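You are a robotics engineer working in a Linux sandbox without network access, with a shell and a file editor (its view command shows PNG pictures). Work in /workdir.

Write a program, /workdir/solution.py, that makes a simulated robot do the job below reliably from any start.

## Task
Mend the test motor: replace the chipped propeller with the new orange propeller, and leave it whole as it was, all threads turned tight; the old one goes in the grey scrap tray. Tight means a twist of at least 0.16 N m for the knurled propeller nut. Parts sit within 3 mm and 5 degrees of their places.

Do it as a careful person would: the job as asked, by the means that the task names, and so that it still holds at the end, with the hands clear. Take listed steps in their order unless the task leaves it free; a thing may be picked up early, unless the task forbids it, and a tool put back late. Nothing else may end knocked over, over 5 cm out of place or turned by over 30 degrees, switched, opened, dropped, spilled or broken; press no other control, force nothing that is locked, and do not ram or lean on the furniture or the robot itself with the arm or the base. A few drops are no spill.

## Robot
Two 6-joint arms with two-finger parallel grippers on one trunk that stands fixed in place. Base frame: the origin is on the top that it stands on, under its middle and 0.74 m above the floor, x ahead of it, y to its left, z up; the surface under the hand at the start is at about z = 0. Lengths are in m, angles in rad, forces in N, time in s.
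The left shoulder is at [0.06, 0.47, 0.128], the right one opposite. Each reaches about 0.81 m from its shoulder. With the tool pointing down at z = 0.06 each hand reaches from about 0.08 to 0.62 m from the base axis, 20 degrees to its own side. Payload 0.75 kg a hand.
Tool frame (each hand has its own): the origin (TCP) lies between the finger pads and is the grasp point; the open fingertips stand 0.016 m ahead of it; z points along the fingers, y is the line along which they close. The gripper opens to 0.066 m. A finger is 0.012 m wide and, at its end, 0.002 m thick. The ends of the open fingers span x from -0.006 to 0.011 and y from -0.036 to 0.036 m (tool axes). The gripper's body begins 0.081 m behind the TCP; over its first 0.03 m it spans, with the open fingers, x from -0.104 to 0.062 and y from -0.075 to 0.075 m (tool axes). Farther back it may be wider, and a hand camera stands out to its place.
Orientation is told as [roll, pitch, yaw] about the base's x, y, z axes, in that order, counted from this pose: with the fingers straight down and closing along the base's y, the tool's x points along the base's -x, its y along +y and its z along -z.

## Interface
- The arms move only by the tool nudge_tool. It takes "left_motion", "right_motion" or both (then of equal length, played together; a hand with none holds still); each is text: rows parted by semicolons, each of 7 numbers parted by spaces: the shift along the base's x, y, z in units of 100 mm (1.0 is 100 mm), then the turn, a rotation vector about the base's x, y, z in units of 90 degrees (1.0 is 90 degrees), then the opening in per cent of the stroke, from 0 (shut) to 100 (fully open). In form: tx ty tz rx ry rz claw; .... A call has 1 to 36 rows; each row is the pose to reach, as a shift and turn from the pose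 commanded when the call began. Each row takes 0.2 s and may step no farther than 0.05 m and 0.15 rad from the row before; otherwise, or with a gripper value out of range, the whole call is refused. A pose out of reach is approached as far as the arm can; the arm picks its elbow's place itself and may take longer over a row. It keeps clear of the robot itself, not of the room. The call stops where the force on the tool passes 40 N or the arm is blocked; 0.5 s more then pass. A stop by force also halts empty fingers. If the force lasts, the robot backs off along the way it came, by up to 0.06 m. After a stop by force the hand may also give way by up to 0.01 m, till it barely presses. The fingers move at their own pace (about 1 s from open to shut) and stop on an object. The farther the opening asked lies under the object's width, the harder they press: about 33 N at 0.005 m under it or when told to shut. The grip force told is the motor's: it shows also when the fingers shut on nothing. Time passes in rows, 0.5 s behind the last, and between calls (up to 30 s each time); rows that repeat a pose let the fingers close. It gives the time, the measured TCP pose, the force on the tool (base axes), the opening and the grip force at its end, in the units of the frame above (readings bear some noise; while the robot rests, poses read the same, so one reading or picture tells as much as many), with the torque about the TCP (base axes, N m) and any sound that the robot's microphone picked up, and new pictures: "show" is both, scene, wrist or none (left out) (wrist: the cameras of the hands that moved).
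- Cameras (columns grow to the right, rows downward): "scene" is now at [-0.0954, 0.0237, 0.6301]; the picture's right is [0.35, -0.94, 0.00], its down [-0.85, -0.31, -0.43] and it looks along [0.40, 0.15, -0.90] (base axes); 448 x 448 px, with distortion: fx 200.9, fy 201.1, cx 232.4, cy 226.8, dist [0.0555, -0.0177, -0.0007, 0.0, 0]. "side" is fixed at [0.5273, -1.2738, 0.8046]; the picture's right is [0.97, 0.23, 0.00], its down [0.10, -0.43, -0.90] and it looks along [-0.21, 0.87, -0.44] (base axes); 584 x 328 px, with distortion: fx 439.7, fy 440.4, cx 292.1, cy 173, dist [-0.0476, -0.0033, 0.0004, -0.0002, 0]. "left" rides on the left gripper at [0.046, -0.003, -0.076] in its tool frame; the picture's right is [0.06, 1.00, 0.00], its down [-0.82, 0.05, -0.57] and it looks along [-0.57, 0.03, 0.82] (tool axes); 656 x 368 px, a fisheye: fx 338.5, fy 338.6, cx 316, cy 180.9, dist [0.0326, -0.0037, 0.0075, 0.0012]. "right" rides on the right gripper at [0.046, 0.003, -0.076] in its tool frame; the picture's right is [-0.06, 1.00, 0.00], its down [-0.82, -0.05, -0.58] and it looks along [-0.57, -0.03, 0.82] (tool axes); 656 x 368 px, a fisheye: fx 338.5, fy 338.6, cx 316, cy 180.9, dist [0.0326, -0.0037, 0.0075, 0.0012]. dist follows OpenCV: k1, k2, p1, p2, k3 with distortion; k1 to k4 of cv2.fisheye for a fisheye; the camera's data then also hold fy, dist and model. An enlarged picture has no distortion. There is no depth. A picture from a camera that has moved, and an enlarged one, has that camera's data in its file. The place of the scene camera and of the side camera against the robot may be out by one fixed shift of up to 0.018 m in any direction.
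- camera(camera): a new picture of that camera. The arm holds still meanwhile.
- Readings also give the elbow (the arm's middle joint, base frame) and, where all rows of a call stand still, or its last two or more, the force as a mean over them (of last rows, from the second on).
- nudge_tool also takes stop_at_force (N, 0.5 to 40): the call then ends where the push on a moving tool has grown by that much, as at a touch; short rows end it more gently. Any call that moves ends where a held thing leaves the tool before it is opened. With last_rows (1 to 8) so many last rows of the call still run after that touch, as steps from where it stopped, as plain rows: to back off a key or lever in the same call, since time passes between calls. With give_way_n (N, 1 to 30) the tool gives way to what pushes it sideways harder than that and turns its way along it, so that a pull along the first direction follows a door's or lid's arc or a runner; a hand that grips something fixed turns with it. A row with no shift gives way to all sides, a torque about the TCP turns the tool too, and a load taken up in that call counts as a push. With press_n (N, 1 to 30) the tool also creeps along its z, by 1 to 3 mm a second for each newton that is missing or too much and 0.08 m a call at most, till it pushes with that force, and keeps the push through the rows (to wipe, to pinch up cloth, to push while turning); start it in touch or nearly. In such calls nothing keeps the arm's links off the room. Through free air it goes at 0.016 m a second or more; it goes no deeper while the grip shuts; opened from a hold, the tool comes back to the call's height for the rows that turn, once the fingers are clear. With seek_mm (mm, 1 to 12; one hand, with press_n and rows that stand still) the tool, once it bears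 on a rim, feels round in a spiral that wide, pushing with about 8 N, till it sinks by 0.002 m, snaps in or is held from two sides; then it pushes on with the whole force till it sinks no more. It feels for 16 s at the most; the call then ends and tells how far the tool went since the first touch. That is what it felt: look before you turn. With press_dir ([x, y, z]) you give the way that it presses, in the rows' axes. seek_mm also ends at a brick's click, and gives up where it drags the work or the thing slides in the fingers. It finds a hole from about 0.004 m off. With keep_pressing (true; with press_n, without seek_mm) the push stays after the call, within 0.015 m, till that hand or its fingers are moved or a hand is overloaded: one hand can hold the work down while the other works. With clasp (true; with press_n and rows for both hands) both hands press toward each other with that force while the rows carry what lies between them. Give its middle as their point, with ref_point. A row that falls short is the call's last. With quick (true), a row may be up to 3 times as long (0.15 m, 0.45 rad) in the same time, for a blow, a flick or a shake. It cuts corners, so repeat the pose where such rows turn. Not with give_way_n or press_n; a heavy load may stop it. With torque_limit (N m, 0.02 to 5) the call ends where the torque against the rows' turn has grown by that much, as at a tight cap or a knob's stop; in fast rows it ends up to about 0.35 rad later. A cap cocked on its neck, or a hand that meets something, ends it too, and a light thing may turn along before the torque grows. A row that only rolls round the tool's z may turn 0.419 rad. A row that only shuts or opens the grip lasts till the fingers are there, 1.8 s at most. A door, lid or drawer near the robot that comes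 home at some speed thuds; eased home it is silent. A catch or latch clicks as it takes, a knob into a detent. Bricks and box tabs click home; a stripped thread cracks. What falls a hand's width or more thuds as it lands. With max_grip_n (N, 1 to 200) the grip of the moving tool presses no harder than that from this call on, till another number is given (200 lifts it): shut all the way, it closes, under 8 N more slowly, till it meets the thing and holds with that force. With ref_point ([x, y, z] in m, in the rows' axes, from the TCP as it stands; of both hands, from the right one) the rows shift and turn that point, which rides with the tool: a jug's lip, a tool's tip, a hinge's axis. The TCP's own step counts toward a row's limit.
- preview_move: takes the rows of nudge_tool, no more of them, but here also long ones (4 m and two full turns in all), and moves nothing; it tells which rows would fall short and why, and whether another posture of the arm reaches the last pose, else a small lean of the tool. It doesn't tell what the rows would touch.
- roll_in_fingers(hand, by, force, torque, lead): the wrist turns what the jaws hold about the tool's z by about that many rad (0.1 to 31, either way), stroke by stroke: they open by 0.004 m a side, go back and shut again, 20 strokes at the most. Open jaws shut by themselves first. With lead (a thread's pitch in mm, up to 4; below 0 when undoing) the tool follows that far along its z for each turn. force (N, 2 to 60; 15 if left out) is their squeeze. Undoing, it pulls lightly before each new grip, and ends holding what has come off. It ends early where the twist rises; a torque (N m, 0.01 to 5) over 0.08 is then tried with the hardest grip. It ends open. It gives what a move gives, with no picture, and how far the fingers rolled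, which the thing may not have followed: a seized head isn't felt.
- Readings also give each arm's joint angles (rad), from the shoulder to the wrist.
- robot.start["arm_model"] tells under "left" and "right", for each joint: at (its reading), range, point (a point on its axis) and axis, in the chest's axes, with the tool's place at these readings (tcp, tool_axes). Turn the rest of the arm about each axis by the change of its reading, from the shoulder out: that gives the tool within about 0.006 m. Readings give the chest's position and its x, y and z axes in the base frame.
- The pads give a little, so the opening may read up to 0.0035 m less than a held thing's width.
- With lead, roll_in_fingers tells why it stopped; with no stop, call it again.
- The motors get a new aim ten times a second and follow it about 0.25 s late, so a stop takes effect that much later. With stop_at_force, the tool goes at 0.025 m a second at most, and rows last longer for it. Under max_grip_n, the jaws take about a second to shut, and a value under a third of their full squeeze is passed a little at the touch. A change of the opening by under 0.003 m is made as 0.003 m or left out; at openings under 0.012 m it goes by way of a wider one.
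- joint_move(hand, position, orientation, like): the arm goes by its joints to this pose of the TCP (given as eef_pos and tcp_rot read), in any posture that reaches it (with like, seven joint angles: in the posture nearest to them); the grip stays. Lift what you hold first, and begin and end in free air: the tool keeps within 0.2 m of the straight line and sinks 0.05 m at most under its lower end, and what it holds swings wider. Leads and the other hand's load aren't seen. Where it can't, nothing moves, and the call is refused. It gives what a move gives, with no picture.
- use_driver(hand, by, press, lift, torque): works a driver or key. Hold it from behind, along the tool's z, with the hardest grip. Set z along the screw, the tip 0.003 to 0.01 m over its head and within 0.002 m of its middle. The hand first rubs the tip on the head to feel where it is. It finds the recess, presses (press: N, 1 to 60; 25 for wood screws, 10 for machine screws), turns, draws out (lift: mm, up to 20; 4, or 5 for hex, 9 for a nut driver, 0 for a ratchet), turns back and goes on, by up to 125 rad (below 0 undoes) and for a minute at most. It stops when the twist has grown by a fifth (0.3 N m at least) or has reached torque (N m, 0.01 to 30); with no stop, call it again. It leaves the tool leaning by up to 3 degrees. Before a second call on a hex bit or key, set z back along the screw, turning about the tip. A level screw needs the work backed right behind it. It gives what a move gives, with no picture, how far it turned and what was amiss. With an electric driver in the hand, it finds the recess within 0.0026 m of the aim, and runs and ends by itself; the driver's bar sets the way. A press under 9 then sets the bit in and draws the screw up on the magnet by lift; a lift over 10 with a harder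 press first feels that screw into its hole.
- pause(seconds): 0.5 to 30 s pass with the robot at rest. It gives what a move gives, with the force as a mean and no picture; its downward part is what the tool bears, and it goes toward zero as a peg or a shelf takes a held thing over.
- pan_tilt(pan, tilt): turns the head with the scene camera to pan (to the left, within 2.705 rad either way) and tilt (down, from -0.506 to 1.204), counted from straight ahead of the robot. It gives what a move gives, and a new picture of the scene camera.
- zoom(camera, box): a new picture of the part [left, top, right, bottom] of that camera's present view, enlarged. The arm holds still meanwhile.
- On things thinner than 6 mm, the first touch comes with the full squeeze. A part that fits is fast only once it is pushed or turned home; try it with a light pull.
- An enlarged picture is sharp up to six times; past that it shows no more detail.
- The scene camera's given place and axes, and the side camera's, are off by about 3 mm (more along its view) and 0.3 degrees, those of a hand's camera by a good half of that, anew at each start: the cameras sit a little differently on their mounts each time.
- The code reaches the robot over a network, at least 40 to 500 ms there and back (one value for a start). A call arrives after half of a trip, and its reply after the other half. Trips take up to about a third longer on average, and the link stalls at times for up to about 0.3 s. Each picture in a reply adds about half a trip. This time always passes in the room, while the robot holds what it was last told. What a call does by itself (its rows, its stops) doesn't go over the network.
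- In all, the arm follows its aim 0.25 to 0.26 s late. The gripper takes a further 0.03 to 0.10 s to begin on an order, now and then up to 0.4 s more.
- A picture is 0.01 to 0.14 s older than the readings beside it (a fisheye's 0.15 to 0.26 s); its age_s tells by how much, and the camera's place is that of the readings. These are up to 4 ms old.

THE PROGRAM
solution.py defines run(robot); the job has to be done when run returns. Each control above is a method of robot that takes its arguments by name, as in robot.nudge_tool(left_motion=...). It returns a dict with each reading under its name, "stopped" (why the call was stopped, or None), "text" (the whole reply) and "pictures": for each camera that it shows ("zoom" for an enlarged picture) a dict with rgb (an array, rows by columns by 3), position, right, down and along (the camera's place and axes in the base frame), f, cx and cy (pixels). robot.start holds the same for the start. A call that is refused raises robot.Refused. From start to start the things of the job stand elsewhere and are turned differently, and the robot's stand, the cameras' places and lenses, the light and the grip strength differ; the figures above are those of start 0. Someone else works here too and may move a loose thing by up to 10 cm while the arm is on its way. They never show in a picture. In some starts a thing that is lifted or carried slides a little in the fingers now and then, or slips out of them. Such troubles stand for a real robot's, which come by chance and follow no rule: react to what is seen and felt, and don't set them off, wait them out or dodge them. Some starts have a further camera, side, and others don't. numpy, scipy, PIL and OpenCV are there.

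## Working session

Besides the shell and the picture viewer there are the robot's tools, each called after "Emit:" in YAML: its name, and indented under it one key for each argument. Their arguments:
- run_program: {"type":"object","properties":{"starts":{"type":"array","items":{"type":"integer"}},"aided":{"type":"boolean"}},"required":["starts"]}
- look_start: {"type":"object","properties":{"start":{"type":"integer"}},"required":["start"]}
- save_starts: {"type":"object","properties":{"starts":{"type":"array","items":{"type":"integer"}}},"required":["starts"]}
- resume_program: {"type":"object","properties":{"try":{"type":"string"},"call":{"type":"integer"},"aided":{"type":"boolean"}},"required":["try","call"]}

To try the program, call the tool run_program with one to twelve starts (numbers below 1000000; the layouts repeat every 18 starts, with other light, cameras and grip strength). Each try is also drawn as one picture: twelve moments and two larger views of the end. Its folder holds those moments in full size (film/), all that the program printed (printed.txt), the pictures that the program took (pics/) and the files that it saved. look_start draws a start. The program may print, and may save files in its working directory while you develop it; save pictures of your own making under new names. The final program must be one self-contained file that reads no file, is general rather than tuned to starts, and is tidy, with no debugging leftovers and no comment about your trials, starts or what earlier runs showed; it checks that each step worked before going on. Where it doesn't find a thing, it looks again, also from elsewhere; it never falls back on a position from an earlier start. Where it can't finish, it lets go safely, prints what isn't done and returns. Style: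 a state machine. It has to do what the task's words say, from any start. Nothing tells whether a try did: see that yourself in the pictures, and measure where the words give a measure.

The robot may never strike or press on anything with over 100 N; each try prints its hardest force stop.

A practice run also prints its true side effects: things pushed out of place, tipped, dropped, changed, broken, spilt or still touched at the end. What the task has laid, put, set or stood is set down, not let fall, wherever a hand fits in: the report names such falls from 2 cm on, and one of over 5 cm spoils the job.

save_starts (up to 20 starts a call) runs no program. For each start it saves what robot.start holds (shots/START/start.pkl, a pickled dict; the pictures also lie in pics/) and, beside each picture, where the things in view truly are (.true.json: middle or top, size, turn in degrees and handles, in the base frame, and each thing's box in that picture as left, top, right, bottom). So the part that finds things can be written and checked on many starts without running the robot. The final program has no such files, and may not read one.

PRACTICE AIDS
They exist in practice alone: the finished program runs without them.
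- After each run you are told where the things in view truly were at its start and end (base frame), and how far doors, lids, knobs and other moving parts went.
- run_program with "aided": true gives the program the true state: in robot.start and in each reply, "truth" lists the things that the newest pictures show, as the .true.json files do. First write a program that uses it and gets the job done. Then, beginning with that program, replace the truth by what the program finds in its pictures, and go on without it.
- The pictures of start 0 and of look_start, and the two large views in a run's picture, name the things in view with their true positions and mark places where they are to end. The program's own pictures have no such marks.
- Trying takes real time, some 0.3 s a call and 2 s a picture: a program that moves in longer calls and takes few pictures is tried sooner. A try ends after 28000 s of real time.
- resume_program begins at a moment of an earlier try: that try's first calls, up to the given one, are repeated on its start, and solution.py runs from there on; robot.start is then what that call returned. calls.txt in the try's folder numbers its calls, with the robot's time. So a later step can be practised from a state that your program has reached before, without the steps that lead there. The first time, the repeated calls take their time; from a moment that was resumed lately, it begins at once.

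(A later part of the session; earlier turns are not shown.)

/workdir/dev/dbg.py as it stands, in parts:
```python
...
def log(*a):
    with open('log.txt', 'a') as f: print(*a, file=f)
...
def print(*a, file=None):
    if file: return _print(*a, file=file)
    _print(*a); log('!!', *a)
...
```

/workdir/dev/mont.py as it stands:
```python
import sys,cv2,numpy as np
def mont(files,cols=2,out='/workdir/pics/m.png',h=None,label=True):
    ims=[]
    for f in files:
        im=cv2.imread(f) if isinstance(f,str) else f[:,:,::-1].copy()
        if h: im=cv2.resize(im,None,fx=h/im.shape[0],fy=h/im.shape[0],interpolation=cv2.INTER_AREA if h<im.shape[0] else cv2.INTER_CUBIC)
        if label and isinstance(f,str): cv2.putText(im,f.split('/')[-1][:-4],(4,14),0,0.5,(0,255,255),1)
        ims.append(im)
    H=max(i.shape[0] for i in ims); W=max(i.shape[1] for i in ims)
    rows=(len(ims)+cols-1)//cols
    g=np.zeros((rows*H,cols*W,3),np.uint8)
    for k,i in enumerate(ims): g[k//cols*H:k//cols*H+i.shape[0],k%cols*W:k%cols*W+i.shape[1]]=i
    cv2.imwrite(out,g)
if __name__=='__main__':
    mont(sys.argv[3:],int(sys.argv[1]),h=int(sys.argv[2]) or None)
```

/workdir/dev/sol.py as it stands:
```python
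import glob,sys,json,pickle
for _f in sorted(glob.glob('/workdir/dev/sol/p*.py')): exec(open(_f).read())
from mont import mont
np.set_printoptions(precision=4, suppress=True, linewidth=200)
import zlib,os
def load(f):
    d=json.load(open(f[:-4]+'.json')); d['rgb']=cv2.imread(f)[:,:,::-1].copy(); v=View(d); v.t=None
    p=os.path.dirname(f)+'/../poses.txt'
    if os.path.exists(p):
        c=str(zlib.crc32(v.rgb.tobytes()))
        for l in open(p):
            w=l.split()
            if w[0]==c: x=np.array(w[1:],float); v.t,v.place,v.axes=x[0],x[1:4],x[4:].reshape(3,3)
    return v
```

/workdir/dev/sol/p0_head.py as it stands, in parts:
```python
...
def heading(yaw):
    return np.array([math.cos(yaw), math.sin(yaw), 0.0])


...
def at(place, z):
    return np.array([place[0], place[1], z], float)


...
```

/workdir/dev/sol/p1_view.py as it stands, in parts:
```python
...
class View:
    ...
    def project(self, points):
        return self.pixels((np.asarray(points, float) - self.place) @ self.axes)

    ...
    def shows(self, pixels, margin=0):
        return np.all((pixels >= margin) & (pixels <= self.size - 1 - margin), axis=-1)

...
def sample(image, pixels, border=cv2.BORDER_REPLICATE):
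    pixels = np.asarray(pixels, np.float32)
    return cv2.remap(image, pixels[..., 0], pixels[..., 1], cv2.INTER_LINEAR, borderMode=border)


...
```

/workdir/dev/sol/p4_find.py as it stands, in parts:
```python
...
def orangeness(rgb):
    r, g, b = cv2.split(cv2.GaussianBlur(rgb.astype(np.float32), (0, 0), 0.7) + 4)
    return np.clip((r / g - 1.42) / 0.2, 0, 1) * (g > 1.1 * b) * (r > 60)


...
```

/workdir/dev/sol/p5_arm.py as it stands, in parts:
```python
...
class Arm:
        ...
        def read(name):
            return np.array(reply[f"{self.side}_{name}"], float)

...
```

Emit:
run_program:
  starts: [3,4,5,7,9,11]
  aided: true

```text
start 3: the program ran to its end; ended at 662 s after 557 calls; force stops 0; side effects: none; picture: runs/039_start3/film.png
truly, at the start (base frame, m): motor test stand middle [0.255, 0.153, 0.061], turned -86.0 degrees; orange propeller middle [0.361, 0.317, 0.006], turned 153.0 degrees; white spinner cone middle [0.255, 0.153, 0.115], turned -86.0 degrees; chipped propeller middle [0.254, 0.163, 0.083], turned -86.0 degrees; scrap top [0.226, -0.038, 0.004], turned -87.0 degrees; white plug middle [0.324, -0.447, 0.006], turned -90.0 degrees; red plug middle [0.328, -0.493, 0.006], turned -90.0 degrees; purple hard-case pack middle [0.422, -0.625, 0.028], turned -90.0 degrees; white plug middle [0.324, -0.343, 0.006], turned -90.0 degrees; white lead middle [0.229, -0.395, 0.002]; yellow plug middle [0.305, -0.29, 0.006], turned -90.0 degrees; yellow supply lead middle [0.266, -0.251, 0.003]
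truly, at the end (base frame, m): motor test stand middle [0.252, 0.156, 0.061], turned -88.0 degrees; orange propeller middle [0.251, 0.156, 0.083], turned -88.0 degrees; white spinner cone middle [0.252, 0.156, 0.115], turned -74.0 degrees; chipped propeller middle [0.236, -0.039, 0.01], turned -178.0 degrees; scrap top [0.226, -0.038, 0.004], turned -87.0 degrees; white plug middle [0.324, -0.447, 0.006], turned -90.0 degrees; red plug middle [0.328, -0.493, 0.006], turned -90.0 degrees; purple hard-case pack middle [0.422, -0.625, 0.028], turned -90.0 degrees; white plug middle [0.324, -0.343, 0.006], turned -90.0 degrees; white lead middle [0.229, -0.395, 0.002]; yellow plug middle [0.305, -0.29, 0.006], turned -90.0 degrees; yellow supply lead middle [0.266, -0.251, 0.003]
The motor is mended.

start 4: the program ran to its end; ended at 789 s after 653 calls; force stops 0; side effects: none; picture: runs/039_start4/film.png
truly, at the start (base frame, m): motor test stand middle [0.431, 0.086, 0.061], turned -88.0 degrees; orange propeller middle [0.457, 0.284, 0.006], turned -99.0 degrees; white spinner cone middle [0.431, 0.086, 0.115], turned -88.0 degrees; chipped propeller middle [0.431, 0.096, 0.083], turned -88.0 degrees; scrap top [0.287, -0.06, 0.004], turned -97.0 degrees; grey scrap tray middle [0.287, -0.06, 0.011], turned -97.0 degrees; yellow supply lead middle [0.316, -0.251, 0.003]; yellow plug middle [0.355, -0.29, 0.006], turned -90.0 degrees; white plug middle [0.374, -0.343, 0.006], turned -90.0 degrees; leaflet middle [0.636, -0.004, 0.133], turned -87.0 degrees; white lead middle [0.279, -0.395, 0.002]
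truly, at the end (base frame, m): motor test stand middle [0.43, 0.087, 0.061], turned -88.0 degrees; orange propeller middle [0.43, 0.087, 0.083], turned -88.0 degrees; white spinner cone middle [0.43, 0.087, 0.115], turned -97.0 degrees; chipped propeller middle [0.297, -0.064, 0.01], turned 173.0 degrees; scrap top [0.287, -0.06, 0.004], turned -97.0 degrees; white lead middle [0.279, -0.395, 0.002]; white plug middle [0.374, -0.447, 0.006], turned -90.0 degrees; red plug middle [0.378, -0.493, 0.006], turned -90.0 degrees; white plug middle [0.374, -0.343, 0.006], turned -90.0 degrees; yellow plug middle [0.355, -0.29, 0.006], turned -90.0 degrees; yellow supply lead middle [0.316, -0.251, 0.003]; purple hard-case pack middle [0.472, -0.625, 0.028], turned -90.0 degrees
SNAP_ON (spinner): a move was stopped (stopped in row 2 (left hand): the held thing left the tool; the commanded pose is now the measured one)
SNAP_ON (spinner): a move was stopped (stopped in row 2 (left hand): the held thing left the tool; the commanded pose is now the measured one)
SNAP_ON (spinner): a move was stopped (stopped in row 3 (left hand): the held thing left the tool; the commanded pose is now the measured one)
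The motor is mended.

start 5: the program ran to its end; ended at 675 s after 552 calls; force stops 0; side effects: none; picture: runs/039_start5/film.png
truly, at the start (base frame, m): motor test stand middle [0.388, 0.048, 0.061], turned -82.0 degrees; orange propeller middle [0.255, 0.214, 0.006], turned 178.0 degrees; white spinner cone middle [0.388, 0.048, 0.115], turned -82.0 degrees; chipped propeller middle [0.386, 0.058, 0.083], turned -82.0 degrees; scrap top [0.194, -0.119, 0.004], turned -84.0 degrees; grey scrap tray middle [0.194, -0.119, 0.011], turned -84.0 degrees; yellow supply lead middle [0.266, -0.25, 0.003]; yellow plug middle [0.305, -0.29, 0.006], turned -90.0 degrees; leaflet middle [0.597, 0.072, 0.133], turned -92.0 degrees; white plug middle [0.325, -0.343, 0.006], turned -90.0 degrees; white lead middle [0.229, -0.395, 0.002]
truly, at the end (base frame, m): motor test stand middle [0.386, 0.05, 0.061], turned -82.0 degrees; orange propeller middle [0.385, 0.05, 0.083], turned -83.0 degrees; white spinner cone middle [0.386, 0.05, 0.115], turned -85.0 degrees; chipped propeller middle [0.205, -0.122, 0.01], turned -172.0 degrees; scrap top [0.194, -0.119, 0.004], turned -84.0 degrees; white plug middle [0.325, -0.447, 0.006], turned -90.0 degrees; white lead middle [0.229, -0.395, 0.002]; red plug middle [0.328, -0.493, 0.006], turned -90.0 degrees; white plug middle [0.325, -0.343, 0.006], turned -90.0 degrees; yellow plug middle [0.305, -0.29, 0.006], turned -90.0 degrees; yellow supply lead middle [0.266, -0.25, 0.003]; purple hard-case pack middle [0.422, -0.625, 0.028], turned -90.0 degrees; grey scrap tray middle [0.194, -0.119, 0.011], turned -84.0 degrees
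SNAP_ON (spinner): a move was stopped (stopped in row 3 (left hand): the held thing left the tool; the commanded pose is now the measured one)
The motor is mended.

start 7: the program ran to its end; ended at 692 s after 580 calls; force stops 0; side effects: none; picture: runs/039_start7/film.png
truly, at the start (base frame, m): motor test stand middle [0.315, 0.146, 0.061], turned -25.0 degrees; orange propeller middle [0.296, 0.281, 0.006], turned -6.0 degrees; white spinner cone middle [0.315, 0.146, 0.115], turned -25.0 degrees; chipped propeller middle [0.306, 0.151, 0.083], turned -25.0 degrees; scrap top [0.201, -0.063, 0.004], turned -83.0 degrees; purple hard-case pack middle [0.422, -0.575, 0.028], turned -90.0 degrees; red plug middle [0.328, -0.443, 0.006], turned -90.0 degrees; white plug middle [0.324, -0.397, 0.006], turned -90.0 degrees; white plug middle [0.324, -0.293, 0.006], turned -90.0 degrees; white lead middle [0.229, -0.345, 0.002]; yellow plug middle [0.305, -0.24, 0.006], turned -90.0 degrees; yellow supply lead middle [0.266, -0.201, 0.003]
truly, at the end (base frame, m): motor test stand middle [0.314, 0.147, 0.061], turned -25.0 degrees; orange propeller middle [0.314, 0.147, 0.083], turned 154.0 degrees; white spinner cone middle [0.314, 0.147, 0.115], turned -23.0 degrees; chipped propeller middle [0.212, -0.063, 0.01], turned -173.0 degrees; scrap top [0.202, -0.063, 0.004], turned -83.0 degrees; purple hard-case pack middle [0.422, -0.575, 0.028], turned -90.0 degrees; red plug middle [0.328, -0.443, 0.006], turned -90.0 degrees; white plug middle [0.324, -0.397, 0.006], turned -90.0 degrees; white plug middle [0.324, -0.293, 0.006], turned -90.0 degrees; white lead middle [0.229, -0.345, 0.002]; yellow plug middle [0.305, -0.24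, 0.006], turned -90.0 degrees; yellow supply lead middle [0.266, -0.201, 0.003]
PICK_UP (washer): it does not show from close by
PICK_UP (washer): it is not where it was
The motor is mended.

start 9: the program crashed; ended at 724 s after 712 calls; force stops 0; side effects: none; picture: runs/039_start9/film.png
truly, at the start (base frame, m): motor test stand middle [0.444, 0.046, 0.061], turned -98.0 degrees; orange propeller middle [0.198, 0.113, 0.006], turned 167.0 degrees; white spinner cone middle [0.444, 0.046, 0.115], turned -98.0 degrees; chipped propeller middle [0.446, 0.056, 0.083], turned -98.0 degrees; scrap top [0.294, -0.122, 0.004], turned -88.0 degrees; grey scrap tray middle [0.294, -0.122, 0.011], turned -88.0 degrees; yellow supply lead middle [0.316, -0.251, 0.003]; yellow plug middle [0.355, -0.29, 0.006], turned -90.0 degrees; white plug middle [0.374, -0.343, 0.006], turned -90.0 degrees; leaflet middle [0.653, 0.069, 0.133], turned -90.0 degrees; white lead middle [0.279, -0.395, 0.002]
truly, at the end (base frame, m): motor test stand middle [0.444, 0.046, 0.061], turned -98.0 degrees; orange propeller middle [0.444, 0.047, 0.083], turned -109.0 degrees; thick washer middle [0.48, 0.205, 0.004], turned -30.0 degrees; knurled propeller nut middle [0.334, 0.163, 0.007], turned -23.0 degrees; white spinner cone middle [0.404, 0.202, 0.024], turned -34.0 degrees; chipped propeller middle [0.299, -0.126, 0.01], turned -179.0 degrees; scrap top [0.293, -0.12, 0.004], turned -87.0 degrees; white lead middle [0.279, -0.395, 0.002]; white plug middle [0.374, -0.447, 0.006], turned -90.0 degrees; red plug middle [0.378, -0.493, 0.006], turned -90.0 degrees; white plug middle [0.374, -0.343, 0.006], turned -90.0 degrees; yellow plug middle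 [0.355, -0.29, 0.006], turned -90.0 degrees; yellow supply lead middle [0.316, -0.251, 0.003]; purple hard-case pack middle [0.472, -0.625, 0.028], turned -90.0 degrees; grey scrap tray middle [0.293, -0.12, 0.011], turned -87.0 degrees
PUT_ON (new propeller): the propeller is not straight
PUT_ON (new propeller): the propeller is not straight
PUT_ON (new propeller): the propeller is not straight
PUT_ON (new propeller): the propeller is not straight
PUT_ON (new propeller): the propeller is not straight
PUT_ON (new propeller): the propeller is not straight
Traceback (most recent call last):
  File "solution.py", line 975, in work
    getattr(self, state.name.lower())(part)
    ~~~~~~~~~~~~~~~~~~~~~~~~~~~~~~~~~^^^^^^
  File "solution.py", line 1320, in put_on
    self.see_blades(view)
    ~~~~~~~~~~~~~~~^^^^^^
  File "solution.py", line 1104, in see_blades
    raise Trouble("the propeller is not straight")
<run_path>.Trouble: the propeller is not straight

During handling of the above exception, another exception occurred:

Traceback (most recent call last):
  File "solution.py", line 1537, in run
    job.work()
    ~~~~~~~~^^
  File "solution.py", line 981, in work
    return self.give_up()
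           ~~~~~~~~~~~~^^
  File "solution.py", line 1008, in give_up
    undone += ["the propeller is not straight"] * self.crooked
              ~~~~~~~~~~~~~~~~~~~~~~~~~~~~~~~~~~^~~~~~~~~~~~~~
TypeError: can't multiply sequence by non-int of type 'numpy.bool'

start 11: the program ran to its end; ended at 655 s after 544 calls; force stops 0; side effects: none; picture: runs/039_start11/film.png
truly, at the start (base frame, m): motor test stand middle [0.344, 0.16, 0.061], turned -71.0 degrees; orange propeller middle [0.367, 0.332, 0.006], turned -1.0 degrees; white spinner cone middle [0.344, 0.16, 0.115], turned -71.0 degrees; chipped propeller middle [0.341, 0.169, 0.083], turned -71.0 degrees; scrap top [0.292, 0.012, 0.004], turned -91.0 degrees; purple hard-case pack middle [0.472, -0.525, 0.028], turned -90.0 degrees; red plug middle [0.378, -0.393, 0.006], turned -90.0 degrees; white plug middle [0.374, -0.347, 0.006], turned -90.0 degrees; white lead middle [0.279, -0.295, 0.002]; white plug middle [0.374, -0.243, 0.006], turned -90.0 degrees; yellow plug middle [0.355, -0.19, 0.006], turned -90.0 degrees; leaflet middle [0.623, 0.198, 0.133], turned -91.0 degrees; yellow supply lead middle [0.316, -0.151, 0.003]; green receiver battery middle [0.358, -0.85, 0.015], turned -6.0 degrees; orange receiver middle [0.258, -0.85, 0.009], turned -170.0 degrees
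truly, at the end (base frame, m): motor test stand middle [0.342, 0.161, 0.061], turned -71.0 degrees; orange propeller middle [0.342, 0.162, 0.083], turned 108.0 degrees; white spinner cone middle [0.342, 0.161, 0.115], turned -70.0 degrees; chipped propeller middle [0.302, 0.01, 0.01], turned 178.0 degrees; scrap top [0.292, 0.012, 0.004], turned -91.0 degrees; purple hard-case pack middle [0.472, -0.525, 0.028], turned -90.0 degrees; red plug middle [0.378, -0.393, 0.006], turned -90.0 degrees; white plug middle [0.374, -0.347, 0.006], turned -90.0 degrees; white lead middle [0.279, -0.295, 0.002]; white plug middle [0.374, -0.243, 0.006], turned -90.0 degrees; yellow plug middle [0.355, -0.19, 0.006], turned -90.0 degrees; yellow supply lead middle [0.316, -0.151, 0.003]; green receiver battery middle [0.358, -0.85, 0.015], turned -6.0 degrees; orange receiver middle [0.258, -0.85, 0.009], turned -170.0 degrees
The motor is mended.
```

```bash
cd /workdir/runs; awk '/^== .*PICK_UP new/{f=1} f' 039_start9/log.txt | cut -c1-260 | head -120
```

```text
== 11 t=370.1 PICK_UP new propeller [motorsta [444.  46.  61.] -98 0] [orangpro [198. 113.   6.] 167 0] [whitecon [404. 202.  24.] -34 0] [chipppro [ 299. -126.   10.] -179 0] [knurlnut [334. 163.   7.] -23 0] [thickwas [480. 205.   4.] -30 0]
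    grip 371.3 47.0 46.6 tcp [ 323.4 -107.3  189.5] F [  6.8 -11.3   2.9]
    creep [-0.3  0.4 -1.4]
    look 376.2 True [14.6 -9.3  0.7] [-2.2 -0.5 -1.7] tcp [198.6 104.  116.3]
    find new propeller [214.8 108.   12. ] d [-1.1  0.4  0. ] 0.97
    blades 167.4 0.98
    creep [ 0.3  0.2 -1. ]
    look 379.5 True [15.4 -8.6  0.3] [-2.2 -0.7 -1.7] tcp [222.5 109.9  40.6]
    find new propeller [214.8 108.5  12. ] d [0.1 0.5 0. ] 0.98
    settle 380.7 [-0.   0.7  0.5]
    slide 384.0 True [-0.1 -0.5  0. ] z 21.5 F [ 1.3 -4.   3. ]
    settle 384.8 [ 0.2 -0.3  0.8]
    grip 386.6 0.0 24.1 tcp [220.8 110.3  18.5] F [ 0.  -0.6  0.4]
== 12 t=389.6 PUT_ON new propeller [motorsta [444.  46.  61.] -98 0] [orangpro [198. 112. 173.] 167 0] [whitecon [404. 202.  24.] -34 0] [chipppro [ 299. -126.   10.] -179 0] [knurlnut [334. 163.   7.] -23 0] [thickwas [480. 205.   4.] -30 0]
    settle 393.9 [ 0.9 -0.8 -1.1]
    look 394.9 True [16.8 -9.3  1.4] [-1.6 -1.2 -2.3] tcp [412.   48.7 187.2]
    find new propeller [412.1  43.2 181.6] d [-1.7  0.4  1. ] 0.98
    tilt [-0.   0.  -0.2] 0.6
    blades 89.6 0.54
    hold [4.3 1.5 6.4] 17.1
    tip [460.6  41.6] d [ 0.1 -0.1] 0.9
    settle 398.2 [-0.4 -0.1  0.5]
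    creep [-0.4  0.2 -1.7]
    look 399.3 True [17.  -9.   1.8] [-1.7 -1.5 -2.2] tcp [461.5  47.7 147.7]
    find new propeller [461.   42.1 141.8] d [ 0.1 -0.  -0.4] 0.99
    tilt [-0.   0.  -0.1] 0.2
    blades 81.8 0.54
    hold [4.2 1.4 6.8] 17.2
    settle 400.7 [ 0.3  0.2 -0. ]
    slide 403.1 True [-0.3 -0.5 -0.1] z 135.0 F [ 13.9 -13.6   3.5]
    slide 415.9 True [-0.1  0.4 -0.6] z 95.5 F [ 10.9 -11.    9.1]
    grip 417.1 41.0 40.7 tcp [461.1  46.7  95.3] F [ 0.8 -1.9 -0.5]
    settle 419.2 [ 1.2 -0.5 -1. ]
    look 420.2 True [17.1 -8.8  1.9] [-1.7 -1.4 -2.3] tcp [458.5  48.2 166.3]
    tip [460.6  41.7] d [-0.1  0.1] 0.96
    onshaft 90.6 0.84
    plate [461.2  41.8] 81.7 0.49
    blades 76.5 0.62
!! PUT_ON (new propeller): the propeller is not straight
== 13 t=422.1 TAKE_OFF new propeller [motorsta [444.  46.  61.] -98 0] [orangpro [444.  46.  83.] -103 0] [whitecon [404. 202.  24.] -34 0] [chipppro [ 299. -126.   10.] -179 0] [knurlnut [334. 163.   7.] -23 0] [thickwas [480. 205.   4.] -30 0]
    grip 423.1 47.0 46.6 tcp [458.1  49.2 186.1] F [ 2.5 -2.9 -0.5]
    settle 424.5 [ 0.  -0.9  0.4]
    creep [ 0.  -0.1 -0.5]
    look 425.6 True [17.1 -8.7  2. ] [-1.6 -1.4 -2.2] tcp [458.7  48.5 149.2]
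    tip [460.5  41.7] d [-0.1 -0. ] 0.94
    blades 76.3 0.64
    settle 425.6 [-0.1 -0.9  0. ]
    slide 432.8 True [-0.8  0.3 -0.3] z 98.9 F [-11.   11.2  -3. ]
    settle 433.6 [-0.7  0.1  0.5]
    grip 435.4 0.0 24.1 tcp [459.8  47.9  95.9] F [-2.8  3.5  0.8]
    slide 442.8 True [ 0.   0.5 -3.7] z 150.6 F [-5.1  2.9 -5. ]
== 14 t=442.8 PUT_ON new propeller [motorsta [444.  46.  61.] -98 0] [orangpro [443.  45. 138.] -100 0] [whitecon [404. 202.  24.] -34 0] [chipppro [ 299. -126.   10.] -179 0] [knurlnut [334. 163.   7.] -23 0] [thickwas [480. 205.   4.] -30 0]
    settle 445.0 [ 0.3  0.9 -1.7]
    creep [-1.   0.6 -1. ]
    look 446.1 True [16.8 -9.2  1.9] [-1.7 -1.3 -2.3] tcp [409.6  47.6 185.6]
    find new propeller [409.8  40.4 179.6] d [-1.6 -1.3  0.8] 0.98
    tilt [-0. -0.  0.] -0.0
    blades 87.4 0.43
    hold [5.6 1.9 7.2] 20.0
    tip [460.6  41.7] d [0.1 0. ] 0.88
    settle 449.4 [-0.1 -0.5  0.9]
    creep [ 0.2  0.  -1.3]
    look 450.5 True [17.1 -8.6  1.8] [-1.6 -1.5 -2.2] tcp [461.7  49.9 147.7]
    find new propeller [461.3  42.8 141.6] d [ 0.  0. -0.] 0.99
    tilt [-0.  0. -0.] 0.1
    blades 81.9 0.43
    hold [5.6 1.8 7.3] 19.9
    settle 452.7 [0.3 0.1 0.8]
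    slide 457.7 True [-0.3 -0.1  1.7] z 133.4 F [ 9.6 -8.6  3.3]
    slide 469.8 True [ 0.3  0.3 -0.6] z 95.7 F [  8.9 -10.2   5.7]
    grip 471.0 41.0 41.1 tcp [460.9  48.5  95.8] F [-2.5  2.8 -0.7]
    settle 473.1 [ 0.9 -0.1  0.4]
    creep [ 0.6 -0.6  0.7]
    look 474.2 True [17.1 -8.9  1.7] [-1.6 -1.5 -2.2] tcp [459.1  47.1 165.2]
    tip [460.5  41.6] d [-0.1 -0.1] 0.95
    onshaft 90.5 0.85
    plate [461.1  41.8] 81.6 0.46
    blades 73.7 0.66
!! PUT_ON (new propeller): the propeller is not straight
== 15 t=476.1 TAKE_OFF new propeller [motorsta [444.  46.  61.] -98 0] [orangpro [444.  46.  83.] -106 0] [whitecon [404. 202.  24.] -34 0] [chipppro [ 299. -126.   10.] -179 0] [knurlnut [334. 163.   7.] -23 0] [thickwas [480. 205.   4.] -30 0]
    grip 477.1 47.0 47.0 tcp [458.   46.8 183.9] F [ 8.4 -9.2  2.5]
    settle 478.5 [1.  0.8 2.2]
    creep [ 0.1  0.3 -0.5]
    look 479.6 True [17.2 -8.7  1.8] [-1.6 -1.4 -2.3] tcp [457.9  47.3 147.4]
    tip [460.6  41.6] d [0.1 0. ] 0.81
    blades 74.4 0.66
    settle 479.6 [0.8 0.3 0. ]
    slide 485.0 True [-0.5 -0.6  0.8] z 97.7 F [ 2.6 -3.8  4.1]
    settle 490.1 [ 0.3 -0.1  0.6]
    grip 492.1 0.0 24.1 tcp [459.6  48.1  96.7] F [1.5 1.8 1.1]
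    slide 500.1 True [ 3.3  3.1 -3.4] z 151.1 F [-6.4  6.5 -6.9]
== 16 t=500.1 PUT_ON new propeller [motorsta [444.  46.  61.] -98 0] [orangpro [439.  42. 137.] -102 0] [whitecon [404. 202.  24.] -34 0] [chipppro [ 299. -126.   10.] -179 0] [knurlnut [334. 163.   7.] -23 0] [thickwas [480. 205.   4.] -30 0]
    settle 502.3 [ 1.7  1.5 -2. ]
    creep [-0.7  0.7 -0.5]
    look 503.4 True [16.6 -9.5  1.6] [-1.6 -1.3 -2.3] tcp [408.2  47.1 186.3]
    find new propeller [408.7  39.7 179.1] d [-1.4 -1.3  0.5] 0.99
    tilt [ 0.  0. -0.] 0.2
    blades 86.7 0.38
    hold [5.8 1.7 8.4] 20.2
    tip [460.5  41.6] d [-0.1 -0. ] 0.89
    settle 506.7 [ 0.6 -0.7  0.9]
    creep [ 0.1 -0.1 -1.7]
    look 507.8 True [17.2 -8.5  1.9] [-1.7 -1.5 -2.2] tcp [460.7  50.7 148.9]
    find new propeller [460.6  42.6 141.5] d [ 0.  -0.6 -0.1] 0.99
    tilt [-0.  0. -0.] 0.2
    blades 81.7 0.38
    hold [6.4 1.7 8.7] 20.2
    settle 514.8 [ 0.9 -0.3 -1.4]
    slide 518.0 True [-0.2 -0.2  0.6] z 135.7 F [ 11.6 -11.2   3. ]
    slide 527.6 True [ 0.4  0.2 -0.5] z 96.8 F [-0.6  0.5  7. ]
    grip 529.0 41.0 41.1 tcp [460.3  49.6  96.3] F [ 5.8 -6.1  2.7]
    settle 531.2 [0.2 0.7 1.8]
    look 532.3 True [17.1 -8.8  1.7] [-1.7 -1.4 -2.3] tcp [459.   46.6 163.2]
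    tip [460.5  41.8] d [0.1 0.2] 0.91
    onshaft 90.3 0.85
    plate [461.2  41.8] 81.6 0.48
    blades 73.2 0.66
!! PUT_ON (new propeller): the propeller is not straight
== 17 t=534.2 TAKE_OFF new propeller [motorsta [444.  46.  61.] -98 0] [orangpro [444.  47.  83.] -107 0] [whitecon [404. 202.  24.] -34 0] [chipppro [ 299. -126.   10.] -179 0] [knurlnut [334. 163.   7.] -23 0] [thickwas [480. 205.   4.] -30 0]
    grip 535.4 47.0 47.0 tcp [458.1  47.1 184.9] F [ 12.5 -11.6   5.3]
```

```bash
cd /workdir/runs; awk '/^== .*SNAP_ON/{f=1} f' 039_start4/log.txt | cut -c1-230 | head -70
```

```text
== 20 t=690.7 SNAP_ON spinner [motorsta [430.  87.  61.] -88 0] [orangpro [430.  88.  83.] -88 0] [whitecon [431.  87. 116.] -103 0] [chipppro [297. -64.  10.] 173 0] [thickwas [430.  87.  93.] -88 0] [knurlnut [430.  87. 104.] -7
    settle 690.7 [ 0.  -0.9 -0.1]
    look 690.7 True [15.9 -4.6  2.2] [-1.6  0.8 -3.1] tcp [447.2  87.  165.1]
    find spinner [447.4  83.1 139. ] d [-0.1 -0.   0. ] 0.68
    grip 693.9 16.0 16.0 tcp [447.   87.5 167.6] F [-9.8 11.  -5.9]
    settle 694.8 [ 0.3 -0.1  0.7]
    slide 699.1 True [ 1.2 -0.7 -0.4] z 151.8 F [ 15.1 -14.7   3.6]
    press 721.1 None tcp [445.5  85.6 150. ] F [ 8.6 -9.7 16.8] 16.8
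      STOP 722.7 nudge_tool stopped in row 2 (left hand): the held thing left the tool; the commanded pose is now the measured one
!! SNAP_ON (spinner): a move was stopped (stopped in row 2 (left hand): the held thing left the tool; the commanded pose is now the measured one)
== 21 t=726.0 SNAP_ON spinner [motorsta [430.  87.  61.] -88 0] [orangpro [430.  88.  83.] -88 0] [whitecon [430.  87. 116.] -100 0] [chipppro [297. -64.  10.] 173 0] [thickwas [430.  87.  93.] -88 0] [knurlnut [430.  87. 104.] -7
    settle 727.1 [-1.3 -0.   2.3]
    creep [-0.4  0.1 -0.7]
    look 728.2 True [16.1 -4.8  2. ] [-1.6  0.8 -3.1] tcp [448.4  86.  161.8]
    find spinner [446.7  82.7 139. ] d [-0.7 -0.5  0. ] 0.61
    grip 729.8 16.0 16.0 tcp [448.2  86.4 161.5] F [-8.7  9.5 -4.2]
    settle 730.7 [0.1 0.4 0.8]
    slide 733.3 True [-0.3  0.1  0.2] z 151.2 F [ 13.3 -14.3   6.1]
    press 754.0 None tcp [446.5  86.1 149.8] F [ 7.4 -7.7 18.5] 16.8
      STOP 755.6 nudge_tool stopped in row 2 (left hand): the held thing left the tool; the commanded pose is now the measured one
!! SNAP_ON (spinner): a move was stopped (stopped in row 2 (left hand): the held thing left the tool; the commanded pose is now the measured one)
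== 22 t=758.7 SNAP_ON spinner [motorsta [430.  87.  61.] -88 0] [orangpro [430.  88.  83.] -88 0] [whitecon [431.  87. 116.] -100 0] [chipppro [297. -64.  10.] 173 0] [thickwas [430.  87.  93.] -88 0] [knurlnut [430.  87. 104.] -7
    settle 760.0 [1.  0.2 3.8]
    look 761.1 True [16.4 -5.   2.1] [-1.6  0.8 -3.1] tcp [446.1  85.3 161.1]
    find spinner [447.4  82.8 139. ] d [0.7 0.1 0. ] 0.66
    grip 762.8 16.0 16.0 tcp [445.9  85.3 160.8] F [ 2.6 -3.   1.8]
    settle 764.5 [ 0.2 -0.3  0.8]
    slide 766.2 True [ 0.2 -0.6 -0.4] z 151.8 F [ 3.9 -4.5  5.2]
      SOUND 780.3 heard: snap {'heard': 'snap'}
    press 780.3 None tcp [446.9  85.2 148.8] F [ 5.  -6.7 21.1] 17.2
      STOP 782.0 nudge_tool stopped in row 3 (left hand): the held thing left the tool; the commanded pose is now the measured one
!! SNAP_ON (spinner): a move was stopped (stopped in row 3 (left hand): the held thing left the tool; the commanded pose is now the measured one)
== 23 t=785.1 SNAP_ON spinner [motorsta [430.  87.  61.] -88 0] [orangpro [430.  87.  83.] -88 0] [whitecon [430.  87. 115.] -97 0] [chipppro [297. -64.  10.] 173 0] [thickwas [430.  87.  93.] -88 0] [knurlnut [430.  87. 104.] -70
== 24 t=785.1 INSPECT  [motorsta [430.  87.  61.] -88 0] [orangpro [430.  87.  83.] -88 0] [whitecon [430.  87. 115.] -97 0] [chipppro [297. -64.  10.] 173 0] [thickwas [430.  87.  93.] -88 0] [knurlnut [430.  87. 104.] -70 0]
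== 25 t=789.0 DONE  [motorsta [430.  87.  61.] -88 0] [orangpro [430.  87.  83.] -88 0] [whitecon [430.  87. 115.] -97 0] [chipppro [297. -64.  10.] 173 0] [thickwas [430.  87.  93.] -88 0] [knurlnut [430.  87. 104.] -70 0]
!! The motor is mended.
```

```bash
cd /workdir/runs/039_start9; grep -n -E " (39[4-9]|40[0-9]|41[0-9]|42[0-2])\.[0-9]* s" calls.txt | cut -c1-200 | head -60; ls pics | tail -60 | head -30
```

```text
324:324 394.9 s pause
325:325 395.0 s camera
326:326 395.4 s zoom
327:327 395.6 s zoom
328:328 396.8 s nudge_tool
329:329 398.2 s nudge_tool
330:330 399.3 s pause
331:331 399.4 s camera
332:332 399.7 s zoom
333:333 400.7 s nudge_tool
334:334 401.5 s nudge_tool
335:335 402.3 s nudge_tool
336:336 403.1 s nudge_tool
337:337 403.9 s nudge_tool
338:338 404.7 s nudge_tool
339:339 405.5 s nudge_tool
340:340 406.4 s nudge_tool
341:341 407.2 s nudge_tool
342:342 408.0 s nudge_tool
343:343 408.8 s nudge_tool
344:344 409.6 s nudge_tool
345:345 410.4 s nudge_tool
346:346 411.2 s nudge_tool
347:347 412.0 s nudge_tool
348:348 412.8 s nudge_tool
349:349 413.6 s nudge_tool
350:350 414.4 s nudge_tool
351:351 415.1 s nudge_tool
352:352 415.9 s nudge_tool
353:353 417.1 s nudge_tool
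354:354 419.2 s nudge_tool
355:355 420.2 s pause
356:356 420.3 s camera
357:357 420.7 s zoom
358:358 422.1 s nudge_tool
506_zoom.json
506_zoom.png
534_left.json
534_left.png
535_zoom.json
535_zoom.png
541_left.json
541_left.png
542_zoom.json
542_zoom.png
566_left.json
566_left.png
567_zoom.json
567_zoom.png
568_zoom.json
568_zoom.png
573_left.json
573_left.png
574_zoom.json
574_zoom.png
609_left.json
609_left.png
610_zoom.json
610_zoom.png
615_left.json
615_left.png
616_zoom.json
616_zoom.png
636_left.json
636_left.png
```

```bash
cd /workdir/runs/039_start9/pics; python3 /workdir/dev/mont.py 2 400 331_left.png 356_left.png 332_zoom.png 357_zoom.png; ls | grep -E "^3[2-6]"
```

```text
343_left.json
343_left.png
349_left.json
349_left.png
352_left.json
352_left.png
353_zoom.json
353_zoom.png
365_left.json
365_left.png
366_zoom.json
366_zoom.png
367_zoom.json
367_zoom.png[ WARN:0@0.008] global loadsave.cpp:275 findDecoder imread_('331_left.png'): can't open/read file: check file path/integrity
Traceback (most recent call last):
  File "/workdir/dev/mont.py", line 15, in <module>
    mont(sys.argv[3:],int(sys.argv[1]),h=int(sys.argv[2]) or None)
    ~~~~^^^^^^^^^^^^^^^^^^^^^^^^^^^^^^^^^^^^^^^^^^^^^^^^^^^^^^^^^^
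  File "/workdir/dev/mont.py", line 6, in mont
    if h: im=cv2.resize(im,None,fx=h/im.shape[0],fy=h/im.shape[0],interpolation=cv2.INTER_AREA if h<im.shape[0] else cv2.INTER_CUBIC)
                                     ^^^^^^^^
AttributeError: 'NoneType' object has no attribute 'shape'
```

View /workdir/pics/m.png

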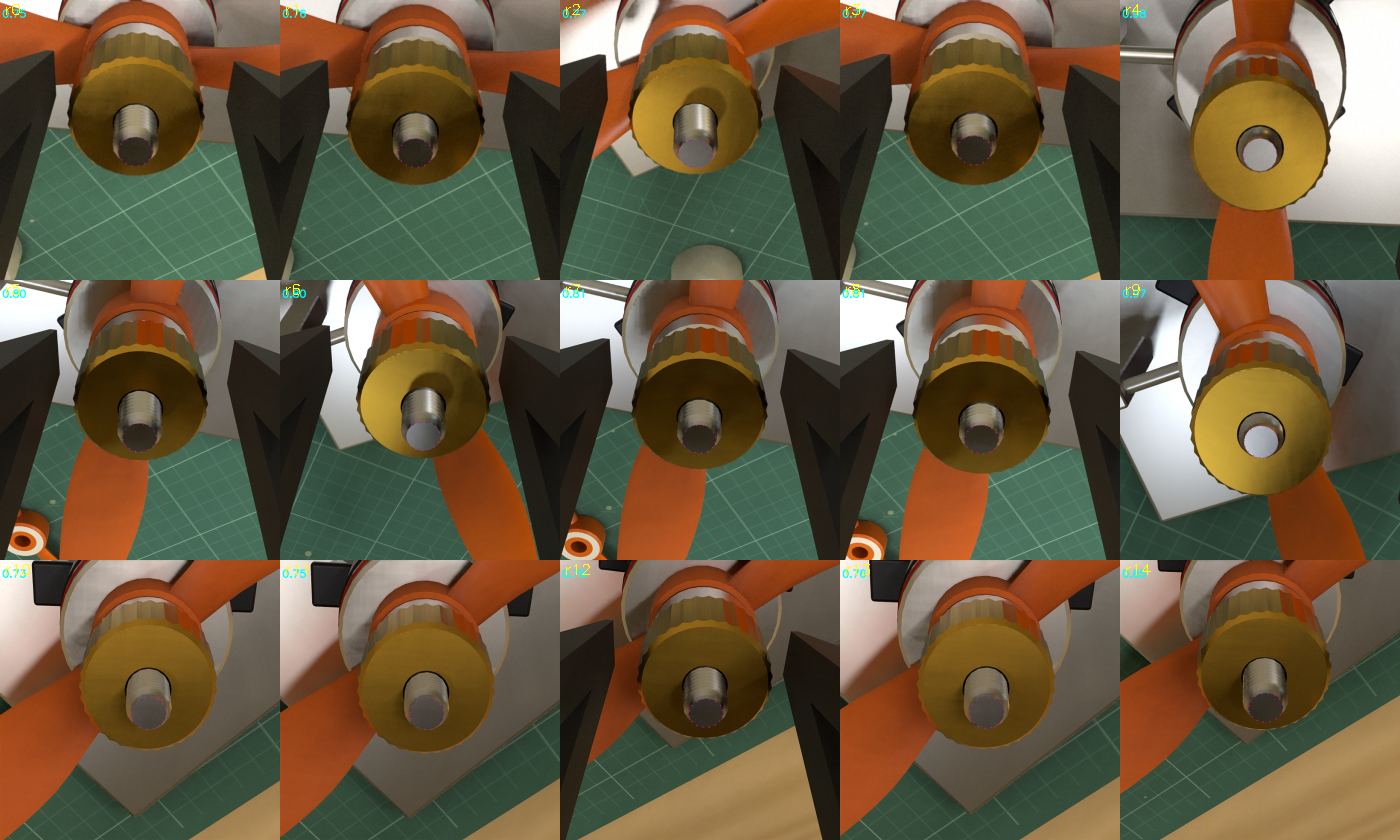

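```bash
cd /workdir/dev; cat > show.py <<'EOF'
exec(open('/workdir/dev/sol.py').read())
r,t0,t1=sys.argv[1],float(sys.argv[2]),float(sys.argv[3])
fs=[]
for f in sorted(glob.glob(f'/workdir/runs/{r}/pics/*.png'), key=lambda f:int(os.path.basename(f).split('_')[0])):
    try: v=load(f)
    except Exception: continue
    if v.t is not None and t0<=v.t<=t1: fs.append(f); print(os.path.basename(f), v.t)
os.system(f'python3 /workdir/dev/mont.py {sys.argv[4] if len(sys.argv)>4 else 3} {sys.argv[5] if len(sys.argv)>5 else 330} '+' '.join(fs))
EOF
python3 show.py 039_start9 399 421 2 400
```

```text
371_left.png 399.3
372_zoom.png 399.3
397_left.png 420.2
398_zoom.png 420.2
```

View /workdir/pics/m.png

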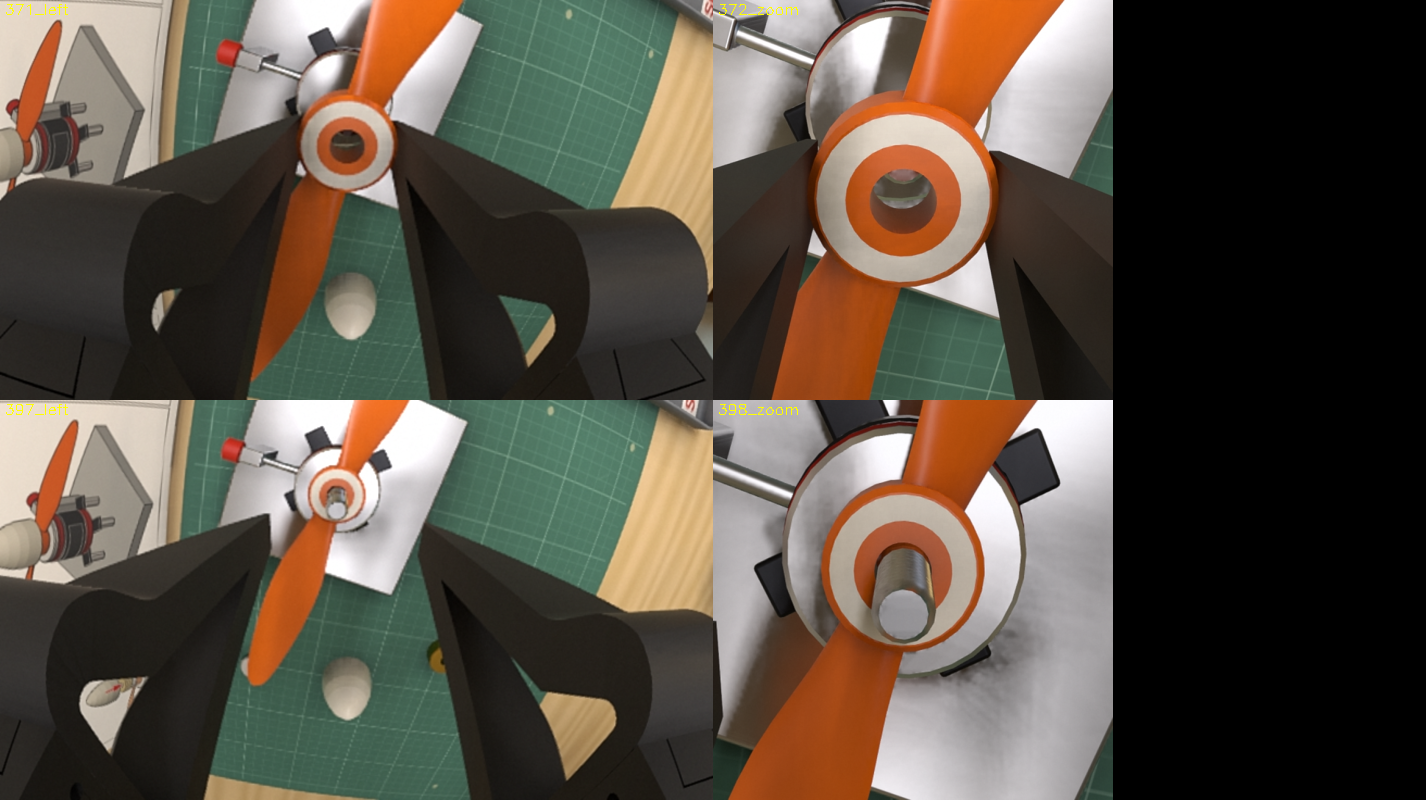

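```bash
cd /workdir/dev; cat > t_blade.py <<'EOF'
exec(open('/workdir/dev/sol.py').read())
import re
ims=[];profs=[]
for r in ['039_start3','039_start4','039_start5','039_start7','039_start9','039_start11']:
    L=open(f'../runs/{r}/log.txt').read().split('\n')
    i=[k for k,l in enumerate(L) if 'PICK_UP new' in l][0]
    k=[k for k in range(i,len(L)) if L[k].startswith('    look')][0]
    t=float(L[k].split()[1]); top=np.array(re.findall(r'[-\d.]+',L[k+1])[:3],float)/1000; yaw=math.radians(float(L[k+2].split()[1]))
    for f in glob.glob(f'../runs/{r}/pics/*_left.png'):
        v=load(f)
        if v.t==t: break
    a,b=np.meshgrid(np.arange(-0.13,0.13,0.00025),np.arange(-0.022,0.0221,0.00025))
    P=at(top,0.006)+a[...,None]*heading(yaw)+b[...,None]*heading(yaw+math.pi/2)
    px=v.project(P); im=sample(v.rgb,px)*v.shows(px)[...,None]
    o=sample(orangeness(v.rgb),px)*v.shows(px)
    print(r,[ (int(round(x*1000)), round(float(b[:,0][o[:,j]>0.5].min()*1000),1), round(float(b[:,0][o[:,j]>0.5].max()*1000),1)) for x in np.r_[-0.11:-0.015:0.01,0.02:0.115:0.01] for j in [int((x+0.13)/0.00025)] if (o[:,j]>0.5).any()])
    ims.append(im)
cv2.imwrite('/workdir/pics/m.png',np.vstack(ims)[:,:,::-1])
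EOF
python3 t_blade.py
```

```text
039_start3 [(-110, -4.7, 5.0), (-100, -7.5, 7.8), (-90, -9.2, 9.0), (-80, -10.2, 10.0), (-70, -11.2, 11.0), (-60, -11.7, 11.5), (-50, -11.7, 11.5), (-40, -10.7, 10.8), (-30, -9.2, 9.0), (-20, -7.2, 6.8), (20, -6.5, 6.8), (30, -8.2, 8.5), (40, -10.2, 10.0), (50, -11.2, 11.3)]
039_start4 [(-40, -10.5, 10.8), (-30, -9.0, 8.5), (-20, -7.0, 6.5), (20, -6.2, 6.8), (30, -9.0, 8.5), (40, -10.5, 10.5), (50, -11.0, 11.5), (60, -11.2, 11.5), (70, -11.0, 11.3), (80, -10.2, 10.5), (90, -9.5, 9.5), (100, -8.2, 8.3), (110, -5.2, 5.0)]
039_start5 [(-110, -5.0, 4.5), (-100, -8.0, 7.3), (-90, -9.5, 9.0), (-80, -10.7, 10.3), (-70, -11.5, 10.8), (-60, -12.0, 11.3), (-50, -11.7, 11.3), (-40, -11.0, 10.8), (-30, -9.0, 9.0), (-20, -6.7, 7.0), (20, -6.0, 6.8), (30, -7.7, 8.8), (40, -10.0, 10.3)]
039_start7 [(-110, -4.5, 4.8), (-100, -7.2, 7.8), (-90, -8.7, 9.0), (-80, -10.0, 10.3), (-70, -11.0, 11.0), (-60, -11.5, 11.5), (-50, -11.5, 11.3), (-40, -10.5, 10.5), (-30, -8.2, 8.8), (-20, -6.5, 6.8), (20, -6.2, 6.8), (30, -8.2, 9.0), (40, -10.0, 10.8), (50, -11.2, 11.3)]
039_start9 [(-110, -4.7, 5.0), (-100, -7.5, 8.0), (-90, -9.2, 9.5), (-80, -10.5, 10.8), (-70, -11.5, 11.3), (-60, -12.0, 12.0), (-50, -11.7, 11.8), (-40, -11.0, 11.3), (-30, -8.7, 9.5), (-20, -7.0, 7.3), (20, -5.7, 6.5), (30, -8.0, 8.8), (40, -9.7, 10.5), (50, -10.7, 11.5), (60, -11.0, 11.8), (70, -10.7, 11.3), (80, -10.0, 4.0)]
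039_start11 [(-50, 10.8, 11.3), (-40, -10.2, 10.8), (-30, -8.5, 8.5), (-20, -6.2, 6.5), (20, -6.5, 6.8), (30, -8.7, 8.5), (40, -10.7, 10.5), (50, -11.2, 11.5), (60, -11.2, 11.5), (70, -11.0, 11.3), (80, -10.0, 10.0), (90, -9.2, 8.8), (100, -8.0, 7.0), (110, -5.0, 4.3)]
```

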